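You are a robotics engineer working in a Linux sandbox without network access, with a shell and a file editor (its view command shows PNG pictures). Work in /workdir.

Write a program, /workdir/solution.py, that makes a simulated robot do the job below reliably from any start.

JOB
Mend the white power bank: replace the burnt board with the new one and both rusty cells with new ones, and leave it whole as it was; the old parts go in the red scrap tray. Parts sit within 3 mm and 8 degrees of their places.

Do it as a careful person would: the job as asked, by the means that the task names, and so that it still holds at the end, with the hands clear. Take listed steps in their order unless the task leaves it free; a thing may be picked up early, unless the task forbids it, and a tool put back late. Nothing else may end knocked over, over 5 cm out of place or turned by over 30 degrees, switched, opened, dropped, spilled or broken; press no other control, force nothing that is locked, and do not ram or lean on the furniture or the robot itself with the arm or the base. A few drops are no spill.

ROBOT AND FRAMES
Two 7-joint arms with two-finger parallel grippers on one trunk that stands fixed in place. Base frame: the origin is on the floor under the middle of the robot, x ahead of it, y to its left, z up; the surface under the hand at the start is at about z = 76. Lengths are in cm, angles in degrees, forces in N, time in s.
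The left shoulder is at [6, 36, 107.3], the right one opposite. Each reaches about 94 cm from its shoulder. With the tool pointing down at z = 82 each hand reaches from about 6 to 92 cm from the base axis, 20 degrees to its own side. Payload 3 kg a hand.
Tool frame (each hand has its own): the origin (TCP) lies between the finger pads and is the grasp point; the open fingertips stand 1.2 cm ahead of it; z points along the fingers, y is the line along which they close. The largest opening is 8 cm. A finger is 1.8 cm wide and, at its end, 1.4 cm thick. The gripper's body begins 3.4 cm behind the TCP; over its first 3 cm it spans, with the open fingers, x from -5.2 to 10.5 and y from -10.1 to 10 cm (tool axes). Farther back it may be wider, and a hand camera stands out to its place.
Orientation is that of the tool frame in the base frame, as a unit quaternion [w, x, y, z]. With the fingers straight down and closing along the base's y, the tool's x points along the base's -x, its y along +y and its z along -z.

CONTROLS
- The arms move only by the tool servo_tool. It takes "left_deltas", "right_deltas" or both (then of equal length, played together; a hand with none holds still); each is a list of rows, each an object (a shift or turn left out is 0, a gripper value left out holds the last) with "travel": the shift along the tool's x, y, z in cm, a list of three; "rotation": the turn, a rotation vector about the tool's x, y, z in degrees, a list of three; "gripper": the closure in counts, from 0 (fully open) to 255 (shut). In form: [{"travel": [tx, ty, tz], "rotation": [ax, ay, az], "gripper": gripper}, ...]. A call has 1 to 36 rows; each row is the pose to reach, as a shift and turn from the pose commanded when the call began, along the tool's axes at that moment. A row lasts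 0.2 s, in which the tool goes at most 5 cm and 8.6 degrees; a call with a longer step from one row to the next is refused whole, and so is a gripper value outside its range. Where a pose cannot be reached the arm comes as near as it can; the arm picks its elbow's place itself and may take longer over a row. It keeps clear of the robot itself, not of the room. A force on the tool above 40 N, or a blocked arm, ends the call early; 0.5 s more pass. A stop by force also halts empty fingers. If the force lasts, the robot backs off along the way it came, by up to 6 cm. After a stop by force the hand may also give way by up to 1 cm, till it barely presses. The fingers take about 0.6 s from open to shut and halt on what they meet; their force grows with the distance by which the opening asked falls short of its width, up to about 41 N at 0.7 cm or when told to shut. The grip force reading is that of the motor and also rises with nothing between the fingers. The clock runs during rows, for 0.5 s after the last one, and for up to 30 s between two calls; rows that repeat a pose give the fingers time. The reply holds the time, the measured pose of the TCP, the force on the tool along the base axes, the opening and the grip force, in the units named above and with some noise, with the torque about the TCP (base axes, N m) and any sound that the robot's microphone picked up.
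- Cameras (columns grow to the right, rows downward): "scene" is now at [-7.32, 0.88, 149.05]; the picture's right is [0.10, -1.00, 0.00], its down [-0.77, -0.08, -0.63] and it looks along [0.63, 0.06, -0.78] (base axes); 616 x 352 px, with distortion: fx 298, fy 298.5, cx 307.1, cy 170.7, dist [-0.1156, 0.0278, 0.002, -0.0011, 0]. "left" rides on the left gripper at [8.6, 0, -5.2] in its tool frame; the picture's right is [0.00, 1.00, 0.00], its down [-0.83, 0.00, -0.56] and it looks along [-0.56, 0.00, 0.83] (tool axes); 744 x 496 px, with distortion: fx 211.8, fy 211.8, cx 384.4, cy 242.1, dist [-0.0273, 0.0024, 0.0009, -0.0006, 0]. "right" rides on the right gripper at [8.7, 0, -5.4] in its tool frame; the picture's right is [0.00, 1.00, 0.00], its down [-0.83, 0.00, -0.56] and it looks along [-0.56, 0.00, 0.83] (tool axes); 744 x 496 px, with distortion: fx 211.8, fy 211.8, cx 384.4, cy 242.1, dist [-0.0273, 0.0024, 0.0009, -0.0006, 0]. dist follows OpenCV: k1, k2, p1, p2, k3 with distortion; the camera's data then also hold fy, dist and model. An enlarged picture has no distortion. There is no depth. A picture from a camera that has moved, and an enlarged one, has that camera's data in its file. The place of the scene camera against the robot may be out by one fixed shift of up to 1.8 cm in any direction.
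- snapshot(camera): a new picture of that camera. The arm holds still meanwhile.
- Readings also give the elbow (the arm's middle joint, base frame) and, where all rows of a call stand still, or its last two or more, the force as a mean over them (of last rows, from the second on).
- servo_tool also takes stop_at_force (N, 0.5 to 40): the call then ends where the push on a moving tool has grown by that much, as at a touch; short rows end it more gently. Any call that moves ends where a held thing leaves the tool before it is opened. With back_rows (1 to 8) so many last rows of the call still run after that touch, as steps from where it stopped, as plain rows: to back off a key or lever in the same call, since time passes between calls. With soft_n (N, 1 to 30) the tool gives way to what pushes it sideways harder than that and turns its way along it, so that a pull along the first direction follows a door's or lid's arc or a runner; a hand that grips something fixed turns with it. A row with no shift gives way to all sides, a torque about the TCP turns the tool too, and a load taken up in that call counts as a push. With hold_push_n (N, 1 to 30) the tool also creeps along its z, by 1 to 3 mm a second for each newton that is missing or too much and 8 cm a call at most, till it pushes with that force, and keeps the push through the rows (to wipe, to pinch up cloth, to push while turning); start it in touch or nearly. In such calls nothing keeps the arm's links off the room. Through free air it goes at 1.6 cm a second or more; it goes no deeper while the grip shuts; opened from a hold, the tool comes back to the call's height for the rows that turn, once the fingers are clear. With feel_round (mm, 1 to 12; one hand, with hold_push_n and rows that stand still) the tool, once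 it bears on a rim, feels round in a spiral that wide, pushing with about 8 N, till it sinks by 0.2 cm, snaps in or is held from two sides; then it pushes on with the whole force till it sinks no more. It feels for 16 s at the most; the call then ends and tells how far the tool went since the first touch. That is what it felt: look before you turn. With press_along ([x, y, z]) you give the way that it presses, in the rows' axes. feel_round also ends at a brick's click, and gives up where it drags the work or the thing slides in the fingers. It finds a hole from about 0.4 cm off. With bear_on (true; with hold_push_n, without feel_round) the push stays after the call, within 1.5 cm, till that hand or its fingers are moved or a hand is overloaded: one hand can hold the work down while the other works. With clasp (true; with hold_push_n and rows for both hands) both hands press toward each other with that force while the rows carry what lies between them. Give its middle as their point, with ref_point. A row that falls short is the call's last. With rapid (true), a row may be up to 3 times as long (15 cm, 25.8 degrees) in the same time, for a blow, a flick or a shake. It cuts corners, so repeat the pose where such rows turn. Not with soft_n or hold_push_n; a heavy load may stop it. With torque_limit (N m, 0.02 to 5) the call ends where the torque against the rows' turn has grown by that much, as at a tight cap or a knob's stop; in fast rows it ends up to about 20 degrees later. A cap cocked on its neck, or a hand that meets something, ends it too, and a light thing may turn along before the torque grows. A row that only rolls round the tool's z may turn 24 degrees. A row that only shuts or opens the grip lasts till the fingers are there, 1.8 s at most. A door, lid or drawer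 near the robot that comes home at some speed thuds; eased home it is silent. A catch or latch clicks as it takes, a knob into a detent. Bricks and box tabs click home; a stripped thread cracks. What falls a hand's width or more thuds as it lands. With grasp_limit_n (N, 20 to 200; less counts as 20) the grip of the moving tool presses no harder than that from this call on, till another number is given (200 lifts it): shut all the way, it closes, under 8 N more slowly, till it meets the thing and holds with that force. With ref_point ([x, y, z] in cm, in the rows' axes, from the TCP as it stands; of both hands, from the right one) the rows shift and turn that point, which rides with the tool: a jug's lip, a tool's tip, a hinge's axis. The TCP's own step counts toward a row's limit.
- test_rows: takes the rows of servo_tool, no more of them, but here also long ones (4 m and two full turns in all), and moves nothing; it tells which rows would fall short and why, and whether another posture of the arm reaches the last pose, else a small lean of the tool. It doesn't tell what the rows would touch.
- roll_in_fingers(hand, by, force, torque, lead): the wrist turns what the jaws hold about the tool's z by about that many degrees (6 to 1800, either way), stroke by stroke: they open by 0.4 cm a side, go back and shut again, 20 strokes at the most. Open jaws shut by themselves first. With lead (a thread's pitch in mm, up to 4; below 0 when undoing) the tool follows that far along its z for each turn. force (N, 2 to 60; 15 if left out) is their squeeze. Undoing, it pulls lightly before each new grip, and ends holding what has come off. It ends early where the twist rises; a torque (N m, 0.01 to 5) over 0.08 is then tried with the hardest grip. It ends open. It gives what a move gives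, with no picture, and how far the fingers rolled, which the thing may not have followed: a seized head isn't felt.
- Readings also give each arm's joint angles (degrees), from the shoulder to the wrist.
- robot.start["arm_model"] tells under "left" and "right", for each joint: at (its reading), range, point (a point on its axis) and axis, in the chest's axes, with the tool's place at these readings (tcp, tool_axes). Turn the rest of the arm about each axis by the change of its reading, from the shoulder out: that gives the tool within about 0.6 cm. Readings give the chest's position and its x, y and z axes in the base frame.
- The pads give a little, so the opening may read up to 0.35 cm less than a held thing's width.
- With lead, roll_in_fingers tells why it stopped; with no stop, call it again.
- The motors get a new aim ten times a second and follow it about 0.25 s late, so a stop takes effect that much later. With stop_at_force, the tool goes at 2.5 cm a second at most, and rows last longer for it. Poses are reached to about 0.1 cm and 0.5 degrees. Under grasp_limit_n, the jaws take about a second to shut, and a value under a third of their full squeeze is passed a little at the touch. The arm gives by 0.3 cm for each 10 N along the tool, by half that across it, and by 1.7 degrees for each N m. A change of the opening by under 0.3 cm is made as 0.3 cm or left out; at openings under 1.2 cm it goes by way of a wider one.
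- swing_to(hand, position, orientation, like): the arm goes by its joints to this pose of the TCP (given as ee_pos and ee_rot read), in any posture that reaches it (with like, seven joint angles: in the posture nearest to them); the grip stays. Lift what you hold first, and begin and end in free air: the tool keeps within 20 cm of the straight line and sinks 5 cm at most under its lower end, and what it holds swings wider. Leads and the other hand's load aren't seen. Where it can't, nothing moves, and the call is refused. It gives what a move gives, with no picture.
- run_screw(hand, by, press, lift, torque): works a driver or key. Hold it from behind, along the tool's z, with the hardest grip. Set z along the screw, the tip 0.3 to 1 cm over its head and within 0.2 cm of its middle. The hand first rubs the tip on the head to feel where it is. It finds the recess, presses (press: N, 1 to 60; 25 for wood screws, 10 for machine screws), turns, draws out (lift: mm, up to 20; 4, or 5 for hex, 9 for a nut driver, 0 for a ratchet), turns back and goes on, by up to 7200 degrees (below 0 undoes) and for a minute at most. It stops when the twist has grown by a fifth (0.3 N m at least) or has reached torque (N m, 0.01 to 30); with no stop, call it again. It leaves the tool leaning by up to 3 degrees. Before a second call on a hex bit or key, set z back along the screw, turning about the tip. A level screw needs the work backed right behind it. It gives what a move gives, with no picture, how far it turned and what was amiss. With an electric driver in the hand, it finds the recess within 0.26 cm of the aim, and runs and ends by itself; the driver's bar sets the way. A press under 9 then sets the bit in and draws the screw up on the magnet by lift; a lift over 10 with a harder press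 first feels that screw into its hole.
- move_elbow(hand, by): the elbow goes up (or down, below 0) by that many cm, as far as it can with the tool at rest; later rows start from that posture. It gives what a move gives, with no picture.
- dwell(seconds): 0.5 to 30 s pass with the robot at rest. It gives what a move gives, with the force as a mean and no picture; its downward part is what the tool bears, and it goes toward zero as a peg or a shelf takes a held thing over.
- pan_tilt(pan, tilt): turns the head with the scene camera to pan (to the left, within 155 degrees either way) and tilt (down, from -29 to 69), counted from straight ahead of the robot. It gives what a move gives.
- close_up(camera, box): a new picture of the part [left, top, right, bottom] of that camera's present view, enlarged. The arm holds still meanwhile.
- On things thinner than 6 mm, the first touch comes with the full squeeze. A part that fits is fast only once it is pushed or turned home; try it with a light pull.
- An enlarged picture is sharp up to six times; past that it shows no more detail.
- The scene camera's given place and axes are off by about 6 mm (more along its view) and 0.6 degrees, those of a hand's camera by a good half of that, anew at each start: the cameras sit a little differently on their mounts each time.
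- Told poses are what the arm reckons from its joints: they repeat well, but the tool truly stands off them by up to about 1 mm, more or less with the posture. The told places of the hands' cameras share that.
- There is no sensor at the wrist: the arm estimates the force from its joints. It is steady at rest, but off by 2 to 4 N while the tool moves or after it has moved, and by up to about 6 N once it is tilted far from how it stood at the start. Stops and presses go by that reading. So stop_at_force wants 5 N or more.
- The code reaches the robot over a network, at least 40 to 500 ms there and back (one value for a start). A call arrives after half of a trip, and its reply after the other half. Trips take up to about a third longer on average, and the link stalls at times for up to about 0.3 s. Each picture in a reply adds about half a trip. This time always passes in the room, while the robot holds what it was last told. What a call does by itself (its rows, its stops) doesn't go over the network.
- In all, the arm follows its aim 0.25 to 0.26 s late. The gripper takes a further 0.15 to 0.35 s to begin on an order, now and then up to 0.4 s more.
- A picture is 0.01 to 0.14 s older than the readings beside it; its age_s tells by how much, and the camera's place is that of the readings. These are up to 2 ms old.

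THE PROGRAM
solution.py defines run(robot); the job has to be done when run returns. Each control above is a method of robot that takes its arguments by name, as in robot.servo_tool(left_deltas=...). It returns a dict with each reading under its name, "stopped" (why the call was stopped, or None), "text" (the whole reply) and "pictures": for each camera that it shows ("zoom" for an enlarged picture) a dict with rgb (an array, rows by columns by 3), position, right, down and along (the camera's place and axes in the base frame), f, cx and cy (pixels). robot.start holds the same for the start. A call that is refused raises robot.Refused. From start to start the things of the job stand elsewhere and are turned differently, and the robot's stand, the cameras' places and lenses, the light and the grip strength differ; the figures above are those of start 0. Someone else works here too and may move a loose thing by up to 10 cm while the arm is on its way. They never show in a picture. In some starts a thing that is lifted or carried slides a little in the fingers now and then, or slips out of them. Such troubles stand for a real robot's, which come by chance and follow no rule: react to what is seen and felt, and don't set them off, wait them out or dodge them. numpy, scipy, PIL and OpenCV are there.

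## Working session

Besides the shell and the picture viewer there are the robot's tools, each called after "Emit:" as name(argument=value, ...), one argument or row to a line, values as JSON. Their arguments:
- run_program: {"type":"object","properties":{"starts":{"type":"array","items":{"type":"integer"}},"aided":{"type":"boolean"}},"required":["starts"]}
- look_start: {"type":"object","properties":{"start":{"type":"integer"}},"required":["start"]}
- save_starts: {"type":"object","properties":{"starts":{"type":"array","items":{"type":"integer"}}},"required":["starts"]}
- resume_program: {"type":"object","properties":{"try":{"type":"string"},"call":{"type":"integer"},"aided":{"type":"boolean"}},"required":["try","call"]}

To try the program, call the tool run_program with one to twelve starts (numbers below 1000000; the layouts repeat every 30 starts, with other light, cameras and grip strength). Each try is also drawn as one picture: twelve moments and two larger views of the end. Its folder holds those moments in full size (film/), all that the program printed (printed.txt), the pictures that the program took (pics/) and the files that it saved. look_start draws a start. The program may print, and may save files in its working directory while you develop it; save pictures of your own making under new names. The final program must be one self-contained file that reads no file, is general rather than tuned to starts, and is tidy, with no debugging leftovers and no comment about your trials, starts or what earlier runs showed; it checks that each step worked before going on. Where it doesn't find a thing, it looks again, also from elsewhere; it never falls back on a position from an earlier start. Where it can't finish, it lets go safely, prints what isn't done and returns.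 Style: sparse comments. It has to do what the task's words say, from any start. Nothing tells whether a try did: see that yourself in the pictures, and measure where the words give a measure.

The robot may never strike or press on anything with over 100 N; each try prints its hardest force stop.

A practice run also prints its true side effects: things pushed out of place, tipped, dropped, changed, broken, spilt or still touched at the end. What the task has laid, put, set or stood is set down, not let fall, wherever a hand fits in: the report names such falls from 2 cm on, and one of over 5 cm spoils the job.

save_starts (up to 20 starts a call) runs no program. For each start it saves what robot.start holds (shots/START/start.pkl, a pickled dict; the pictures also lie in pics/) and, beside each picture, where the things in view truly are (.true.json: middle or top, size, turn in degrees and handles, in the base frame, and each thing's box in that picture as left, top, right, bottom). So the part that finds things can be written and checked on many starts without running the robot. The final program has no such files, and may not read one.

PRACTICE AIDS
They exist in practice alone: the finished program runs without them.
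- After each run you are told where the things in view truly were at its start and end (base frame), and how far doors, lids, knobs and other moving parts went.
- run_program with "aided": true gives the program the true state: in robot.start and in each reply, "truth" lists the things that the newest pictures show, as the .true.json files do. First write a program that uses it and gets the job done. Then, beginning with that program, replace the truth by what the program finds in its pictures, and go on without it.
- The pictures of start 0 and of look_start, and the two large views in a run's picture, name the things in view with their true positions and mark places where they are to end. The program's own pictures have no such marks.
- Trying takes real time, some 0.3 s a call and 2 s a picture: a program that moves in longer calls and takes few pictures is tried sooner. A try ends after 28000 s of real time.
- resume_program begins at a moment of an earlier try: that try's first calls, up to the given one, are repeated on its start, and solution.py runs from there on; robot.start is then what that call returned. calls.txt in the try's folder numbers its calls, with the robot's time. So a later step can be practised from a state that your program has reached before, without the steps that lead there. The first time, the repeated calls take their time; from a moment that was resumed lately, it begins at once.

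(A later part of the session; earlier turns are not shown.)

```bash
cd /workdir; ls; ls dev tools runs; cat dev/lib0.py; cat dev/p1_geom.py; cat dev/off.py
```

```text
dev
pics
runs
shots
solution.py
start0
tools
dev:
c1.py
c2.py
c3.py
e1.py
e2.py
e3.py
e4.py
e5.py
e6.py
e7.py
he.pkl
lib0.py
off.py
p1_geom.py
shellcams.pkl

runs:
002_start1
004_start0
005_start0
006_start0
007_start0
008_start0
009_start0
010_start0
011_start0
012_start0

tools:
mont.py
tab.py
import numpy as np, cv2, json, pickle
from scipy.spatial.transform import Rotation as Rot

def quat_R(q):
    return Rot.from_quat([q[1], q[2], q[3], q[0]]).as_matrix()
def Rz(a): return Rot.from_euler('z', a, degrees=True).as_matrix()
def Ry(a): return Rot.from_euler('y', a, degrees=True).as_matrix()
def Rx(a): return Rot.from_euler('x', a, degrees=True).as_matrix()
DOWN = np.diag([-1., 1., -1.])
def down(yaw=0, pitch=0, roll=0):
    return Rz(yaw) @ DOWN @ Ry(pitch) @ Rx(roll)
def counts(w): return float(np.clip(255*(1-w/8.0),0,255))

class Bot:
    def __init__(s, robot):
        s.r = robot; s.last = robot.start if 'left_ee_pos' in robot.start else robot.dwell(seconds=0.5); s.n=0
        s.cmd = {h: (np.array(s.last[h+'_ee_pos'],float), quat_R(s.last[h+'_ee_rot'])) for h in ('left','right')}
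    def pose(s,h):
        if h+'_ee_pos' not in s.last: return s.cmd[h]
        return np.array(s.last[h+'_ee_pos'],float), quat_R(s.last[h+'_ee_rot'])
    def show(s,h,tag=''):
        l=s.last
        print(tag, 't',l['t'],'pos',l[h+'_ee_pos'],'rot',l[h+'_ee_rot'],'F',l[h+'_force'],'T',l[h+'_wrist_torque'],'w',l[h+'_gripper_width'],'ff',l[h+'_finger_force'],'stop',(l['stopped'] or '')[:60])
        known=('t:','left_','right_','chest','head')
        for x in l['text'].split('\n'):
            if not x.startswith(known) and 'joints allow' not in x and 'stops so far' not in x and not x.startswith('stopped'): print('     >',x)
    def move(s,h,p=None,R=None,grip=None,step=4.0,rstep=8.0,hold=0,**kw):
        p0,R0=s.cmd[h]
        p=p0 if p is None else np.array(p,float); R=R0 if R is None else R
        d=R0.T@(p-p0); rv=Rot.from_matrix(R0.T@R).as_rotvec(degrees=True)
        n=max(1,int(np.ceil(max(np.linalg.norm(d)/step,np.linalg.norm(rv)/rstep))))
        if n+hold>36:
            f=30/n
            s.move(h,p0+(p-p0)*f,R0@Rot.from_rotvec(rv*f,degrees=True).as_matrix(),grip,step,rstep,**kw)
            if s.last['stopped']: return s.last
            return s.move(h,p,R,grip,step,rstep,hold,**kw)
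        rows=[]
        for i in range(1,n+hold+1):
            f=min(1,i/n)
            row={'travel':(d*f).tolist(),'rotation':(rv*f).tolist()}
            if grip is not None: row['gripper']=int(round(counts(grip)))
            rows.append(row)
        s.last=s.r.servo_tool(**{h+'_deltas':rows},**kw)
        s.cmd[h]=(p,R)
        if s.last['stopped'] or 'soft_n' in kw or 'hold_push_n' in kw: s.cmd[h]=s.pose(h)
        return s.last
    def save(s,name,pic):
        cv2.imwrite(name+'.png',pic['rgb'][:,:,::-1])
        json.dump({k:(v.tolist() if hasattr(v,'tolist') else v) for k,v in pic.items() if k!='rgb'},open(name+'.json','w'))
    def snap(s,cam,name=None):
        r=s.r.snapshot(camera=cam); p=r['pictures'][cam]
        if name: s.save(name,p)
        return p
    def zoom(s,cam,box,name=None):
        r=s.r.close_up(camera=cam,box=[int(v) for v in box]); p=r['pictures']['zoom']
        if name: s.save(name,p)
        return p
def project(pic,P):
    P=np.atleast_2d(P)-np.array(pic['position'])
    z=P@np.array(pic['along']); x=P@np.array(pic['right'])/z; y=P@np.array(pic['down'])/z
    if pic.get('dist') is not None:
        k1,k2,p1,p2,k3=pic['dist']; r2=x*x+y*y; g=1+k1*r2+k2*r2*r2+k3*r2**3
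        x,y=x*g+2*p1*x*y+p2*(r2+2*x*x), y*g+p1*(r2+2*y*y)+2*p2*x*y
    return np.stack([pic['cx']+pic['f']*x, pic['cy']+pic.get('fy',pic['f'])*y],1)
def truth(rep,name):
    t=rep.get('truth')
    if isinstance(t,dict): t=t.get('things',t)
    return [x for x in t if x['name']==name]
def tr(b,names=('shell','board','cell','spacer')):
    for t in b.last.get('truth',[]):
        if any(n in t['name'] for n in names) and 'charger' not in t['name']: print('      T',t['name'],t['centre'],t.get('yaw'),t.get('tilt'),t.get('foot_top_z'))
def zoom_at(b,cam,P,half,name=None):
    p0,R0=b.pose(cam) if cam!='scene' else (None,None)
    if cam=='scene': pic=b.r.start['pictures']['scene']
    else:
        pic=dict(b.first(cam)['pictures'][cam])
        pic['position']=p0+R0@np.array([8.65,0,-5.3])
        for k,v in (('right',[0,1,0]),('down',[-0.8266,0,-0.5628]),('along',[-0.5628,0,0.8266])): pic[k]=R0@np.array(v)
    u=project(pic,P)[0]; H,W=pic['rgb'].shape[:2]
    hx,hy=half,half*H/W
    u=[np.clip(u[0],hx,W-hx),np.clip(u[1],hy,H-hy)]
    z=b.zoom(cam,[u[0]-hx,u[1]-hy,u[0]+hx,u[1]+hy])
    if name:
        z=dict(z)
        if cam!='scene': z['ee_pos']=p0; z['ee_R']=R0
        b.save(name,z)
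    return z
def _first(b,cam):
    if not hasattr(b,'_f'): b._f={}
    if cam not in b._f: b._f[cam]=b.r.start if cam in b.r.start['pictures'] else b.r.snapshot(camera=cam)
    return b._f[cam]
Bot.first=_first
import numpy as np
import cv2
from scipy import ndimage
from scipy.spatial import cKDTree
from scipy.spatial.transform import Rotation


# ---------------------------------------------------------------- poses

def pose(p=(0, 0, 0), R=None):
    T = np.eye(4)
    T[:3, 3] = p
    if R is not None:
        T[:3, :3] = R
    return T


def turn(axis, degrees):
    return pose(R=Rotation.from_euler(axis, degrees, degrees=True).as_matrix())


def shift(x=0.0, y=0.0, z=0.0):
    return pose((x, y, z))


def twist(v):
    return pose(v[:3], Rotation.from_rotvec(v[3:]).as_matrix())


def untwist(T):
    return np.r_[T[:3, 3], Rotation.from_matrix(T[:3, :3]).as_rotvec()]


def inv(T):
    return pose(-T[:3, :3].T @ T[:3, 3], T[:3, :3].T)


def apply(T, P):
    return np.asarray(P, float) @ T[:3, :3].T + T[:3, 3]


def unit(v):
    return v / (np.linalg.norm(v, axis=-1, keepdims=True) + 1e-12)


def norm(v):
    return float(np.linalg.norm(v))


def frame(p, z, x):
    z = unit(np.asarray(z, float))
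    y = unit(np.cross(z, x))
    return pose(p, np.c_[np.cross(y, z), y, z])


def heading(T):
    return float(np.degrees(np.arctan2(T[1, 0], T[0, 0])))


def angle(A, B):
    return float(np.degrees(norm(untwist(inv(A) @ B)[3:])))


def wrap(degrees):
    return (degrees + 180) % 360 - 180


# ---------------------------------------------------------------- shapes

class Solid:
    """A convex stack of rounded rectangles (z, half length, half width, corner radius[, x, y])."""

    def __init__(self, rings, at=np.eye(4), mark=False, seen=True):
        steps = 6 if max(r[3] for r in rings) > 0 else 0
        corner = np.repeat(np.arange(4), steps + 1)
        a = np.radians(90 * corner + np.tile(np.linspace(0, 90, steps + 1), 4))
        sx, sy = np.array([1, -1, -1, 1])[corner], np.array([1, 1, -1, -1])[corner]
        V = []
        for z, hx, hy, r, x, y in [(*r, 0, 0)[:6] for r in rings]:
            V.append(np.c_[x + sx * (hx - r + 1e-4) + r * np.cos(a),
                           y + sy * (hy - r + 1e-4) + r * np.sin(a), np.full(len(a), z)])
        V = apply(at, np.array(V))
        up, ahead = at[:3, 2], np.roll(V, -1, 1)
        side = unit(np.cross(ahead[:-1] - V[:-1], V[1:] - V[:-1]))
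        cap = np.broadcast_to(up, (1,) + V.shape[1:])
        N = np.concatenate([-cap, side, cap])
        rows = lambda *parts: np.concatenate([p.reshape(-1, 3) for p in parts])
        self.a, self.b = rows(V, V[:-1]), rows(ahead, V[1:])
        self.n1, self.n2 = rows(N[:-1], side), rows(N[1:], np.roll(side, 1, 1))
        self.sharp = (self.n1 * self.n2).sum(1) < 0.8
        self.points = rows(V)
        self.normals = rows(side, up, -up)
        self.offsets = (self.normals * rows(V[:-1], V[-1, 0], V[0, 0])).sum(1)
        self.up, self.mark, self.seen = up, mark, seen

    def edges(self, eye):
        """Edges in sight, and for each whether it is on the outline (+1 or -1 by the body's side)."""
        d = eye - self.a
        if self.mark:
            return np.nonzero((unit(d) @ self.up > 0.2))[0], np.zeros(len(d))
        f1, f2 = (d * self.n1).sum(1) > 0, (d * self.n2).sum(1) > 0
        out = np.sign((np.cross(d, self.b - self.a) * (self.n1 + self.n2)).sum(1)) * (f1 != f2)
        return np.nonzero((f1 != f2) | (f1 & self.sharp))[0], out

    def hides(self, eye, P, grow):
        gap = self.offsets + grow - self.normals @ eye
        rate = (P - eye) @ self.normals.T
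        with np.errstate(divide='ignore', invalid='ignore'):
            t = gap / rate
        enter = np.where(rate < 0, t, 0).max(1)
        leave = np.where(rate > 0, t, 1).min(1)
        return np.maximum(enter, 0) < np.minimum(leave, 1)


def block(hx, hy, z0, z1, r=0.0, x=0.0, y=0.0, **kw):
    return Solid([(z0, hx, hy, r, x, y), (z1, hx, hy, r, x, y)], **kw)


def lathe(profile, x=0.0, y=0.0, **kw):
    return Solid([(z, r, r, r, x, y) for z, r in profile], **kw)


def outline(hx, hy, z, r=0.0, x=0.0, y=0.0, **kw):
    return Solid([(z, hx, hy, r, x, y)], mark=True, **kw)


def circle(r, z, x=0.0, y=0.0, **kw):
    return outline(r, r, z, r, x, y, **kw)
# offline helpers
import sys,json,glob,numpy as np,cv2
np.set_printoptions(precision=3,suppress=True,linewidth=200)
exec(open('/workdir/dev/p1_geom.py').read())
MOUNT=pose((8.64,0,-5.38),np.c_[[0,1,0],[-0.8268,0,-0.5625],[-0.5625,0,0.8268]])
MOUNT[:3,:3]=Rotation.from_matrix(MOUNT[:3,:3]).as_matrix()
class OV:
        j=json.load(open(path+'.json')); s.j=j; s.name=path.split('/')[-1]
        s.rgb=cv2.imread(path+'.png')[:,:,::-1].copy()
        s.img=cv2.GaussianBlur(np.sqrt(s.rgb.astype(np.float32))*16,(0,0),0.8)
        s.told=pose(j['position'],Rotation.from_matrix(np.c_[j['right'],j['down'],j['along']]).as_matrix())
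        s.T=s.told.copy(); s.f=j['f']; s.c=np.array([j['cx'],j['cy']]); s.hand=j.get('hand'); s.w=j.get('w')
        if 'ee_pos' in j: s.tool=pose(j['ee_pos'],np.array(j['ee_R']))
    def project(s,P,T=None):
        q=apply(inv(s.T if T is None else T),P); return q[...,:2]/q[...,2:]*s.f+s.c
    def ray(s,u):
        return unit(s.T[:3,:3]@np.r_[(np.array(u)-s.c)/s.f,1])
def samples(v,solids,T,blockers=(),gap=6,cam=None):
    cam=v.T if cam is None else cam
    eye=apply(inv(T),cam[:3,3]); out=[]
    for k,s in enumerate(solids):
        if not s.seen: continue
        idx,_=s.edges(eye)
        ua,ub=v.project(apply(T,s.a[idx]),cam),v.project(apply(T,s.b[idx]),cam)
        L=np.linalg.norm(ub-ua,axis=1); n=np.where(L>1.5,np.maximum(1,np.minimum(L,900)//gap),0).astype(int)
        e=np.repeat(idx,n); t=np.concatenate([(np.arange(m)+0.5)/m for m in n if m]+[[]])
        P=s.a[e]+(s.b[e]-s.a[e])*t[:,None]; ok=np.ones(len(P),bool)
        for m,o in enumerate(solids):
            if m!=k and not o.mark: ok&=~o.hides(eye,P,-0.01)
        for sol,To in blockers:
            for o in sol:
                if not o.mark: ok&=~o.hides(apply(inv(To),cam[:3,3]),apply(inv(To)@T,P),0.05)
        u=v.project(apply(T,P),cam); ok&=(u>4).all(1)&(u<np.array(v.rgb.shape[1::-1])-5).all(1)
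        out.append((k,e[ok],t[ok]))
    return out
def pts(solids,S):
    P=np.concatenate([solids[k].a[e]+(solids[k].b[e]-solids[k].a[e])*t[:,None] for k,e,t in S])
    D=np.concatenate([unit(solids[k].b[e]-solids[k].a[e]) for k,e,t in S]); return P,D
def search(v,u,n,rng,thr=2.0):
    s=np.arange(-rng-1,rng+1.01,0.5); tg=np.c_[-n[:,1],n[:,0]]; prof=0
    for o in (-2,0,2):
        q=(u[:,None]+n[:,None]*s[None,:,None]+tg[:,None]*o).astype(np.float32)
        prof=prof+cv2.remap(v.img,q[...,0],q[...,1],cv2.INTER_LINEAR,borderMode=cv2.BORDER_REPLICATE)/3
    g=np.linalg.norm(prof[:,2:]-prof[:,:-2],axis=2); s=s[1:-1]
    pk=(g[:,1:-1]>=g[:,:-2])&(g[:,1:-1]>g[:,2:])
    sc=np.where(pk,np.minimum(g[:,1:-1],12)*np.exp(-0.5*(s[1:-1]/(0.7*rng))**2),0); i=sc.argmax(1)+1; r=np.arange(len(u))
    a,b,c=g[r,i-1],g[r,i],g[r,i+1]; d=s[i]+0.25*(a-c)/np.minimum(a-2*b+c,-1e-6)
    return d,(b>thr)&(sc.max(1)>0),b
def draw(v,items,scale=1,cam=None,blockers=()):
    im=cv2.resize(v.rgb[:,:,::-1],None,fx=scale,fy=scale,interpolation=cv2.INTER_CUBIC)
    for solids,T in items:
        P,_=pts(solids,samples(v,solids,T,[i for i in items if i[0] is not solids]+list(blockers),gap=4/scale+1,cam=cam))
        for u in (v.project(apply(T,P),cam)+0.5)*scale-0.5: cv2.circle(im,(int(u[0]*16),int(u[1]*16)),10,(255,0,255),-1,cv2.LINE_AA,4)
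    cv2.putText(im,v.name,(4,14),0,0.5,(0,255,255),1)
    return im
def sheet(ims,cols,path='/workdir/pics/m.png',sc=1):
    ims=[cv2.resize(i,None,fx=sc,fy=sc,interpolation=cv2.INTER_AREA) for i in ims]
    h=max(i.shape[0] for i in ims); w=max(i.shape[1] for i in ims); M=np.zeros((-(-len(ims)//cols)*h,cols*w,3),np.uint8)
    for k,i in enumerate(ims): M[k//cols*h:k//cols*h+i.shape[0],k%cols*w:k%cols*w+i.shape[1]]=i
    cv2.imwrite(path,M)
def bundle(x,free,scene,ranges,prior={},verbose=True):
    """scene(x)-> list of (view, cam, solids, T, blockers); x dict of floats"""
    x=dict(x); x0=dict(x)
    for rng in ranges:
        sc=scene(x); M=[]
        for v,cam,sol,T,bl in sc:
            S=samples(v,sol,T,bl,cam=cam); P,D=pts(sol,S)
            if len(P)==0: M.append(None); continue
            u=v.project(apply(T,P),cam); tg=unit(v.project(apply(T,P+0.01*D),cam)-u); n=np.c_[tg[:,1],-tg[:,0]]
            d,ok,_=search(v,u,n,rng); M.append((S,u+n*d[:,None],n,ok))
        def res(x): return [(((v.project(apply(T,pts(sol,m[0])[0]),cam)-m[1])*m[2]).sum(1))[m[3]] for (v,cam,sol,T,bl),m in zip(scene(x),M) if m is not None]
        r0=np.concatenate(res(x)); J=np.array([(np.concatenate(res({**x,k:x[k]+1e-4}))-r0)/1e-4 for k in free]).T
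        pw=np.array([5/prior.get(k,3.0) for k in free]); dx=np.zeros(len(free)); off=np.array([x[k]-x0[k] for k in free])
        for it in range(10):
            r=r0+J@dx; w=1/(1+(r/max(0.5,rng/4))**2)**2
            H=(J*w[:,None]).T@J+np.diag(pw**2); dx=-np.linalg.solve(H,(J*w[:,None]).T@r0+pw**2*off)
        for k,d in zip(free,dx): x[k]+=d
    if verbose:
        rs=res(x); print('med|r| per item',np.array([np.median(np.abs(r)) if len(r) else -1 for r in rs]).round(2))
    return x
def vec(x,n): return np.array([x.get(f'{n}{i}',0.) for i in range(6)])
def names(n,idx=range(6)): return [f'{n}{i}' for i in idx]
def zeros(ns): return {n:0. for n in ns}
def score(v,cam,sol,T,bl=()):
    P,D=pts(sol,samples(v,sol,T,bl,cam=cam)); u=v.project(apply(T,P),cam); tg=unit(v.project(apply(T,P+0.01*D),cam)-u)
    d,ok,_=search(v,u,np.c_[tg[:,1],-tg[:,0]],3); return (ok&(abs(d)<1)).mean()
def grid_init(v,cam,sol,T,span=40,step=3,bl=()):
    P,D=pts(sol,samples(v,sol,T,bl,cam=cam)); u=v.project(apply(T,P),cam); tg=unit(v.project(apply(T,P+0.01*D),cam)-u); n=np.c_[tg[:,1],-tg[:,0]]
    im=cv2.GaussianBlur(v.img,(0,0),2.5); gx=cv2.Sobel(im,-1,1,0)/8; gy=cv2.Sobel(im,-1,0,1)/8
    o=np.stack(np.meshgrid(*[np.arange(-span,span+1,step)]*2),-1).reshape(-1,2); q=(u[None]+o[:,None]).astype(np.float32)
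    g=cv2.remap(gx,q[...,0],q[...,1],1)*n[:,0,None]+cv2.remap(gy,q[...,0],q[...,1],1)*n[:,1,None]
    b=o[np.sqrt(np.linalg.norm(g,axis=2)).sum(1).argmax()]; z=apply(inv(cam),apply(T,P))[:,2].mean()
    return cam@shift(-b[0]*z/v.f,-b[1]*z/v.f,0)
def solo(v,cam,sol,T,ranges=(12,10,8,5,3,3),bl=()):
    x=bundle(zeros(names('c')),names('c'),lambda x:[(v,T@twist(vec(x,'c'))@inv(T)@cam,sol,T,bl)],ranges,{**{k:0.02 for k in names('c',(3,4,5))},**{k:0.5 for k in names('c',(0,1,2))}},verbose=False)
    return T@twist(vec(x,'c'))@inv(T)@cam
```

```bash
cd /workdir; cat dev/c3.py; cat tools/tab.py; python3 tools/tab.py | head -80; cat shots/0/*.true.json 2>/dev/null | head -100; ls shots/0 shots/0/*
```

```text
exec(open('/workdir/dev/off.py').read())
import pickle
R='/workdir/runs/012_start0/'
V=[OV(R+f'shell{h}{i}') for h in 'LR' for i in range(6)]
def shell(x): return [block(x['a'],x['b'],0,x['h'],x['r'])]+[outline(x['pa'],x['pb'],x['h'],0.05,s*x['px']) for s in (-1,1)]+[outline(x['qa'],x['qb'],x['h'],0.05)]
x=dict(a=4.7,b=1.455,h=7.7,r=0.905,pa=0.637,pb=0.266,px=1.7,qa=0.427,qb=0.137,**zeros(names('left')+names('right')+names('Bleft')+names('Bright')))
x.update(dict(zip(names('left'),[-0.2,-0.47,-0.9,-0.003,0,0.0026]))); x.update(dict(zip(names('right'),[0,-0.18,0.015,0,0,-0.001])))
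x.update(Bright0=0.04,Bright1=0.087,Bright2=0.04)
for i in range(12): x.update(zeros(names(f'v{i}_',(0,1,2))))
def scene(x):
    T=shift(55,6,79.6)@turn('z',-90); s=shell(x)
    return [(v,shift(*vec(x,f'v{i}_')[:3])@shift(55,6,85)@twist(vec(x,'B'+v.hand))@shift(-55,-6,-85)@v.told@twist(vec(x,v.hand)),s,T,[]) for i,v in enumerate(V)]
pr={k:0.002 for k in x if k[-1] in '345' and k[0] in 'lrB'}
x=bundle(x,names('left')+names('Bleft',(0,1,2)),scene,[12,10,8,6,4],pr)
x=bundle(x,[k for k in x if k[0]!='v' and k!='a'],scene,[6,4,3,3])
for k in ('left','right','Bleft','Bright'): print(k,vec(x,k)*[1,1,1,57.3,57.3,57.3])
x=bundle(x,[k for k in x if k!='a'],scene,[4,3,3],{k:0.001 for k in x if k[0]=='v'})
for k in ('left','right','Bleft','Bright'): print(k,vec(x,k)*[1,1,1,57.3,57.3,57.3])
print({k:round(float(v),3) for k,v in x.items() if len(k)<3})
print(np.array([vec(x,f'v{i}_')[:3] for i in range(12)]))
pickle.dump({k:vec(x,k) for k in ('left','right','Bleft','Bright')},open('/workdir/dev/he.pkl','wb'))
for h in ('left','right'):
    M=MOUNT@twist(vec(x,h)); v=OV(R+f'fing_{h}_1.2'); v.T=M
    pts_={'right':[(174,78),(150,260),(300,80),(292,262),(116,76),(90,258),(186,392),(294,392),(164,268),(62,266),(0,335),(572,78),(600,262),(634,78),(674,264),(562,394),(456,392),(586,268),(696,266)],'left':[(210,77),(189,245),(326,77),(322,246),(155,76),(124,246),(224,368),(322,368),(207,250),(102,250),(0,365)]}[h]
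    for u in pts_:
        r=v.ray(u); o=M[:3,3]; print(h,u,o+r*(0.88-o[0])/r[0],o+r*(-0.6-o[2])/r[2])
import json,glob,sys,pickle
for s in range(30):
    seen={}
    try:
        for c in ['scene','right','left']:
            for t in json.load(open(f'shots/{s}/pics/000_{c}.true.json'))['things']:
                seen[(t['name'],tuple(t.get('centre',t.get('top'))))]=t
    except FileNotFoundError: continue
    st=pickle.load(open(f'shots/{s}/start.pkl','rb'))
    print('==',s,st['left_ee_pos'],st['right_ee_pos'])
    for (n,c),t in sorted(seen.items()):
        if any(k in n for k in ['warming','alcohol','glue','pot']) or n=='scrap':continue
        print('   ',n,c,t.get('size'),t.get('yaw'),t.get('tilt'),t.get('foot_top_z'))
== 0 [61.08, 33.01, 105.32] [64.35, -19.42, 104.98]
    burnt board (55.0, 6.0, 86.4) [8.0, 2.2, 1.2] -90.0 0 [85.8, 87.0]
    green cell (43.0, -9.4, 79.2) [1.8, 1.8, 6.5] -148.0 0 [76.0, 82.5]
    green cell (43.5, 3.8, 79.2) [1.8, 1.8, 6.5] 163.0 0 [76.0, 82.5]
    new board (63.1, -18.5, 78.0) [8.0, 2.2, 1.2] 95.0 0 [77.4, 78.6]
    new parts stand (59.8, -13.0, 76.7) [15.0, 9.2, 1.4] -96.0 0 [76.0, 77.4]
    red scrap tray (55.0, 24.5, 77.2) [14.0, 11.0, 2.5] -90.0 0 [76.0, 78.5]
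    white outer shell (55.0, 6.0, 83.5) [9.4, 2.9, 7.7] -90.0 0 [79.6, 87.3]
== 1 [51.64, 26.09, 104.26] [58.29, -20.04, 101.67]
    burnt board (50.0, 6.0, 86.4) [8.0, 2.2, 1.2] -90.0 0 [85.8, 87.0]
    green cell (37.0, -19.6, 79.2) [1.8, 1.8, 6.5] -151.0 0 [76.0, 82.5]
    green cell (60.7, -10.4, 79.2) [1.8, 1.8, 6.5] 21.0 0 [76.0, 82.5]
    new board (45.2, -22.9, 77.5) [8.0, 2.2, 1.2] -137.0 14 [76.0, 78.9]
    new parts stand (47.4, -14.5, 76.7) [15.0, 9.2, 1.4] -91.0 0 [76.0, 77.4]
    red scrap tray (50.0, 24.5, 77.2) [14.0, 11.0, 2.5] -90.0 0 [76.0, 78.5]
    white outer shell (50.0, 6.0, 83.5) [9.4, 2.9, 7.7] -90.0 0 [79.6, 87.3]
== 2 [62.49, 15.62, 112.04] [48.76, -26.62, 107.38]
    blue bench vice (55.9, -4.0, 78.0) [13.2, 12.2, 4.1] -90.0 0 [76.0, 80.1]
    burnt board (55.0, -4.0, 86.4) [8.0, 2.2, 1.2] -90.0 0 [85.8, 87.0]
    cell charger key (75.2, -0.3, 78.6) None None None None
    green cell (43.6, -19.8, 79.2) [1.8, 1.8, 6.5] 134.0 0 [76.0, 82.5]
    green cell (52.0, -27.6, 79.6) [1.8, 1.8, 6.5] 114.0 0 [76.4, 82.9]
    new board (44.4, -7.4, 76.6) [8.0, 2.2, 1.2] 35.0 0 [76.0, 77.2]
    new parts stand (56.0, -23.5, 76.7) [15.0, 9.2, 1.4] -120.0 0 [76.0, 77.4]
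    red scrap tray (55.0, 14.5, 77.2) [14.0, 11.0, 2.5] -90.0 0 [76.0, 78.5]
    screen cleaner spray trigger (88.6, -7.5, 94.0) None None None None
    white outer shell (55.0, -4.0, 83.5) [9.4, 2.9, 7.7] -90.0 0 [79.6, 87.3]
== 3 [53.59, 23.0, 102.76] [61.38, -16.6, 103.58]
    burnt board (50.0, 1.0, 86.4) [8.0, 2.2, 1.2] -90.0 0 [85.8, 87.0]
    green cell (61.7, -0.9, 79.2) [1.8, 1.8, 6.5] -90.0 0 [76.0, 82.5]
    green cell (61.8, -6.0, 79.2) [1.8, 1.8, 6.5] 63.0 0 [76.0, 82.5]
    new board (38.6, -15.9, 76.6) [8.0, 2.2, 1.2] 115.0 0 [76.0, 77.2]
    new parts stand (49.6, -17.5, 76.7) [15.0, 9.2, 1.4] -90.0 0 [76.0, 77.4]
    red scrap tray (50.0, 19.5, 77.2) [14.0, 11.0, 2.5] -90.0 0 [76.0, 78.5]
    screen cleaner spray trigger (83.6, -2.5, 94.0) None None None None
    white outer shell (50.0, 1.0, 83.5) [9.4, 2.9, 7.7] -90.0 0 [79.6, 87.3]
== 4 [51.89, 33.08, 109.74] [57.75, -24.46, 108.87]
    blue bench vice (60.9, 1.0, 78.0) [13.2, 12.2, 4.1] -90.0 0 [76.0, 80.1]
    burnt board (60.0, 1.0, 86.4) [8.0, 2.2, 1.2] -90.0 0 [85.8, 87.0]
    green cell (48.6, 5.2, 79.2) [1.8, 1.8, 6.5] 30.0 0 [76.0, 82.5]
    green cell (71.9, 6.9, 79.2) [1.8, 1.8, 6.5] 153.0 0 [76.0, 82.5]
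    new board (65.1, -20.1, 77.5) [8.0, 2.2, 1.2] 177.0 12 [76.0, 78.9]
    new parts stand (58.3, -17.3, 76.7) [15.0, 9.2, 1.4] -97.0 0 [76.0, 77.4]
    red scrap tray (60.0, 19.5, 77.2) [14.0, 11.0, 2.5] -90.0 0 [76.0, 78.5]
    white outer shell (60.0, 1.0, 83.5) [9.4, 2.9, 7.7] -90.0 0 [79.6, 87.3]
== 5 [50.24, 25.15, 108.16] [58.57, -26.4, 107.68]
    blue bench vice (55.9, 1.0, 78.0) [13.2, 12.2, 4.1] -90.0 0 [76.0, 80.1]
    burnt board (55.0, 1.0, 86.4) [8.0, 2.2, 1.2] -90.0 0 [85.8, 87.0]
    green cell (42.3, -18.4, 79.2) [1.8, 1.8, 6.5] 54.0 0 [76.0, 82.5]
    green cell (63.6, -19.8, 79.2) [1.8, 1.8, 6.5] -117.0 0 [76.0, 82.5]
    new board (54.1, -12.6, 77.9) [8.0, 2.2, 1.2] -152.0 13 [76.4, 79.3]
    new parts stand (53.8, -18.9, 76.7) [15.0, 9.2, 1.4] -96.0 0 [76.0, 77.4]
    red scrap tray (55.0, 19.5, 77.2) [14.0, 11.0, 2.5] -90.0 0 [76.0, 78.5]
    white outer shell (55.0, 1.0, 83.5) [9.4, 2.9, 7.7] -90.0 0 [79.6, 87.3]
== 6 [47.87, 19.49, 103.48] [47.25, -23.83, 105.13]
    blue bench vice (60.9, -4.0, 78.0) [13.2, 12.2, 4.1] -90.0 0 [76.0, 80.1]
    burnt board (60.0, -4.0, 86.4) [8.0, 2.2, 1.2] -90.0 0 [85.8, 87.0]
    green cell (46.9, -12.7, 79.2) [1.8, 1.8, 6.5] 64.0 0 [76.0, 82.5]
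    green cell (72.5, 0.9, 79.2) [1.8, 1.8, 6.5] -143.0 0 [76.0, 82.5]
    new board (70.0, -14.9, 76.6) [8.0, 2.2, 1.2] -178.0 0 [76.0, 77.2]
    new parts stand (59.6, -22.5, 76.7) [15.0, 9.2, 1.4] -90.0 0 [76.0, 77.4]
    red scrap tray (60.0, 14.5, 77.2) [14.0, 11.0, 2.5] -90.0 0 [76.0, 78.5]
    white outer shell (60.0, -4.0, 83.5) [9.4, 2.9, 7.7] -90.0 0 [79.6, 87.3]
== 7 [51.09, 28.2, 105.31] [60.15, -20.78, 104.78]
    blue bench vice (65.9, 6.0, 78.0) [13.2, 12.2, 4.1] -90.0 0 [76.0, 80.1]
    burnt board (65.0, 6.0, 86.4) [8.0, 2.2, 1.2] -90.0 0 [85.8, 87.0]
    green cell (73.0, -12.0, 79.2) [1.8, 1.8, 6.5] -125.0 0 [76.0, 82.5]
    green cell (75.6, 3.2, 79.2) [1.8, 1.8, 6.5] -127.0 0 [76.0, 82.5]
    new board (55.9, 2.7, 76.6) [8.0, 2.2, 1.2] 93.0 0 [76.0, 77.2]
    new parts stand (64.6, -12.5, 76.7) [15.0, 9.2, 1.4] -90.0 0 [76.0, 77.4]
    red scrap tray (65.0, 24.5, 77.2) [14.0, 11.0, 2.5] -90.0 0 [76.0, 78.5]
    white outer shell (65.0, 6.0, 83.5) [9.4, 2.9, 7.7] -90.0 0 [79.6, 87.3]
== 8 [53.61, 15.89, 103.53] [60.51, -35.08, 108.78]
    burnt board (50.0, -9.0, 86.4) [8.0, 2.2, 1.2] -90.0 0 [85.8, 87.0]
    green cell (39.6, -14.9, 79.2) [1.8, 1.8, 6.5] 89.0 0 [76.0, 82.5]
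    green cell (40.9, -3.0, 79.2) [1.8, 1.8, 6.5] -178.0 0 [76.0, 82.5]
    new board (39.6, -29.5, 76.6) [8.0, 2.2, 1.2] -88.0 0 [76.0, 77.2]
    new parts stand (49.6, -27.5, 76.7) [15.0, 9.2, 1.4] -90.0 0 [76.0, 77.4]
    red scrap tray (50.0, 9.5, 77.2) [14.0, 11.0, 2.5] -90.0 0 [76.0, 78.5]
    screen cleaner spray trigger (83.6, -12.5, 94.0) None None None None
shots/0/start.pkl

shots/0:
pics
start.pkl

shots/0/pics:
000_left.json
000_left.png
000_left.true.json
000_right.json
000_right.png
000_right.true.json
000_scene.json
000_scene.png
000_scene.true.jsonTraceback (most recent call last):
  File "/workdir/tools/tab.py", line 13, in <module>
    print('   ',n,c,t.get('size'),t.get('yaw'),t.get('tilt'),t.get('foot_top_z'))
    ~~~~~^^^^^^^^^^^^^^^^^^^^^^^^^^^^^^^^^^^^^^^^^^^^^^^^^^^^^^^^^^^^^^^^^^^^^^^^
BrokenPipeError: [Errno 32] Broken pipe
```

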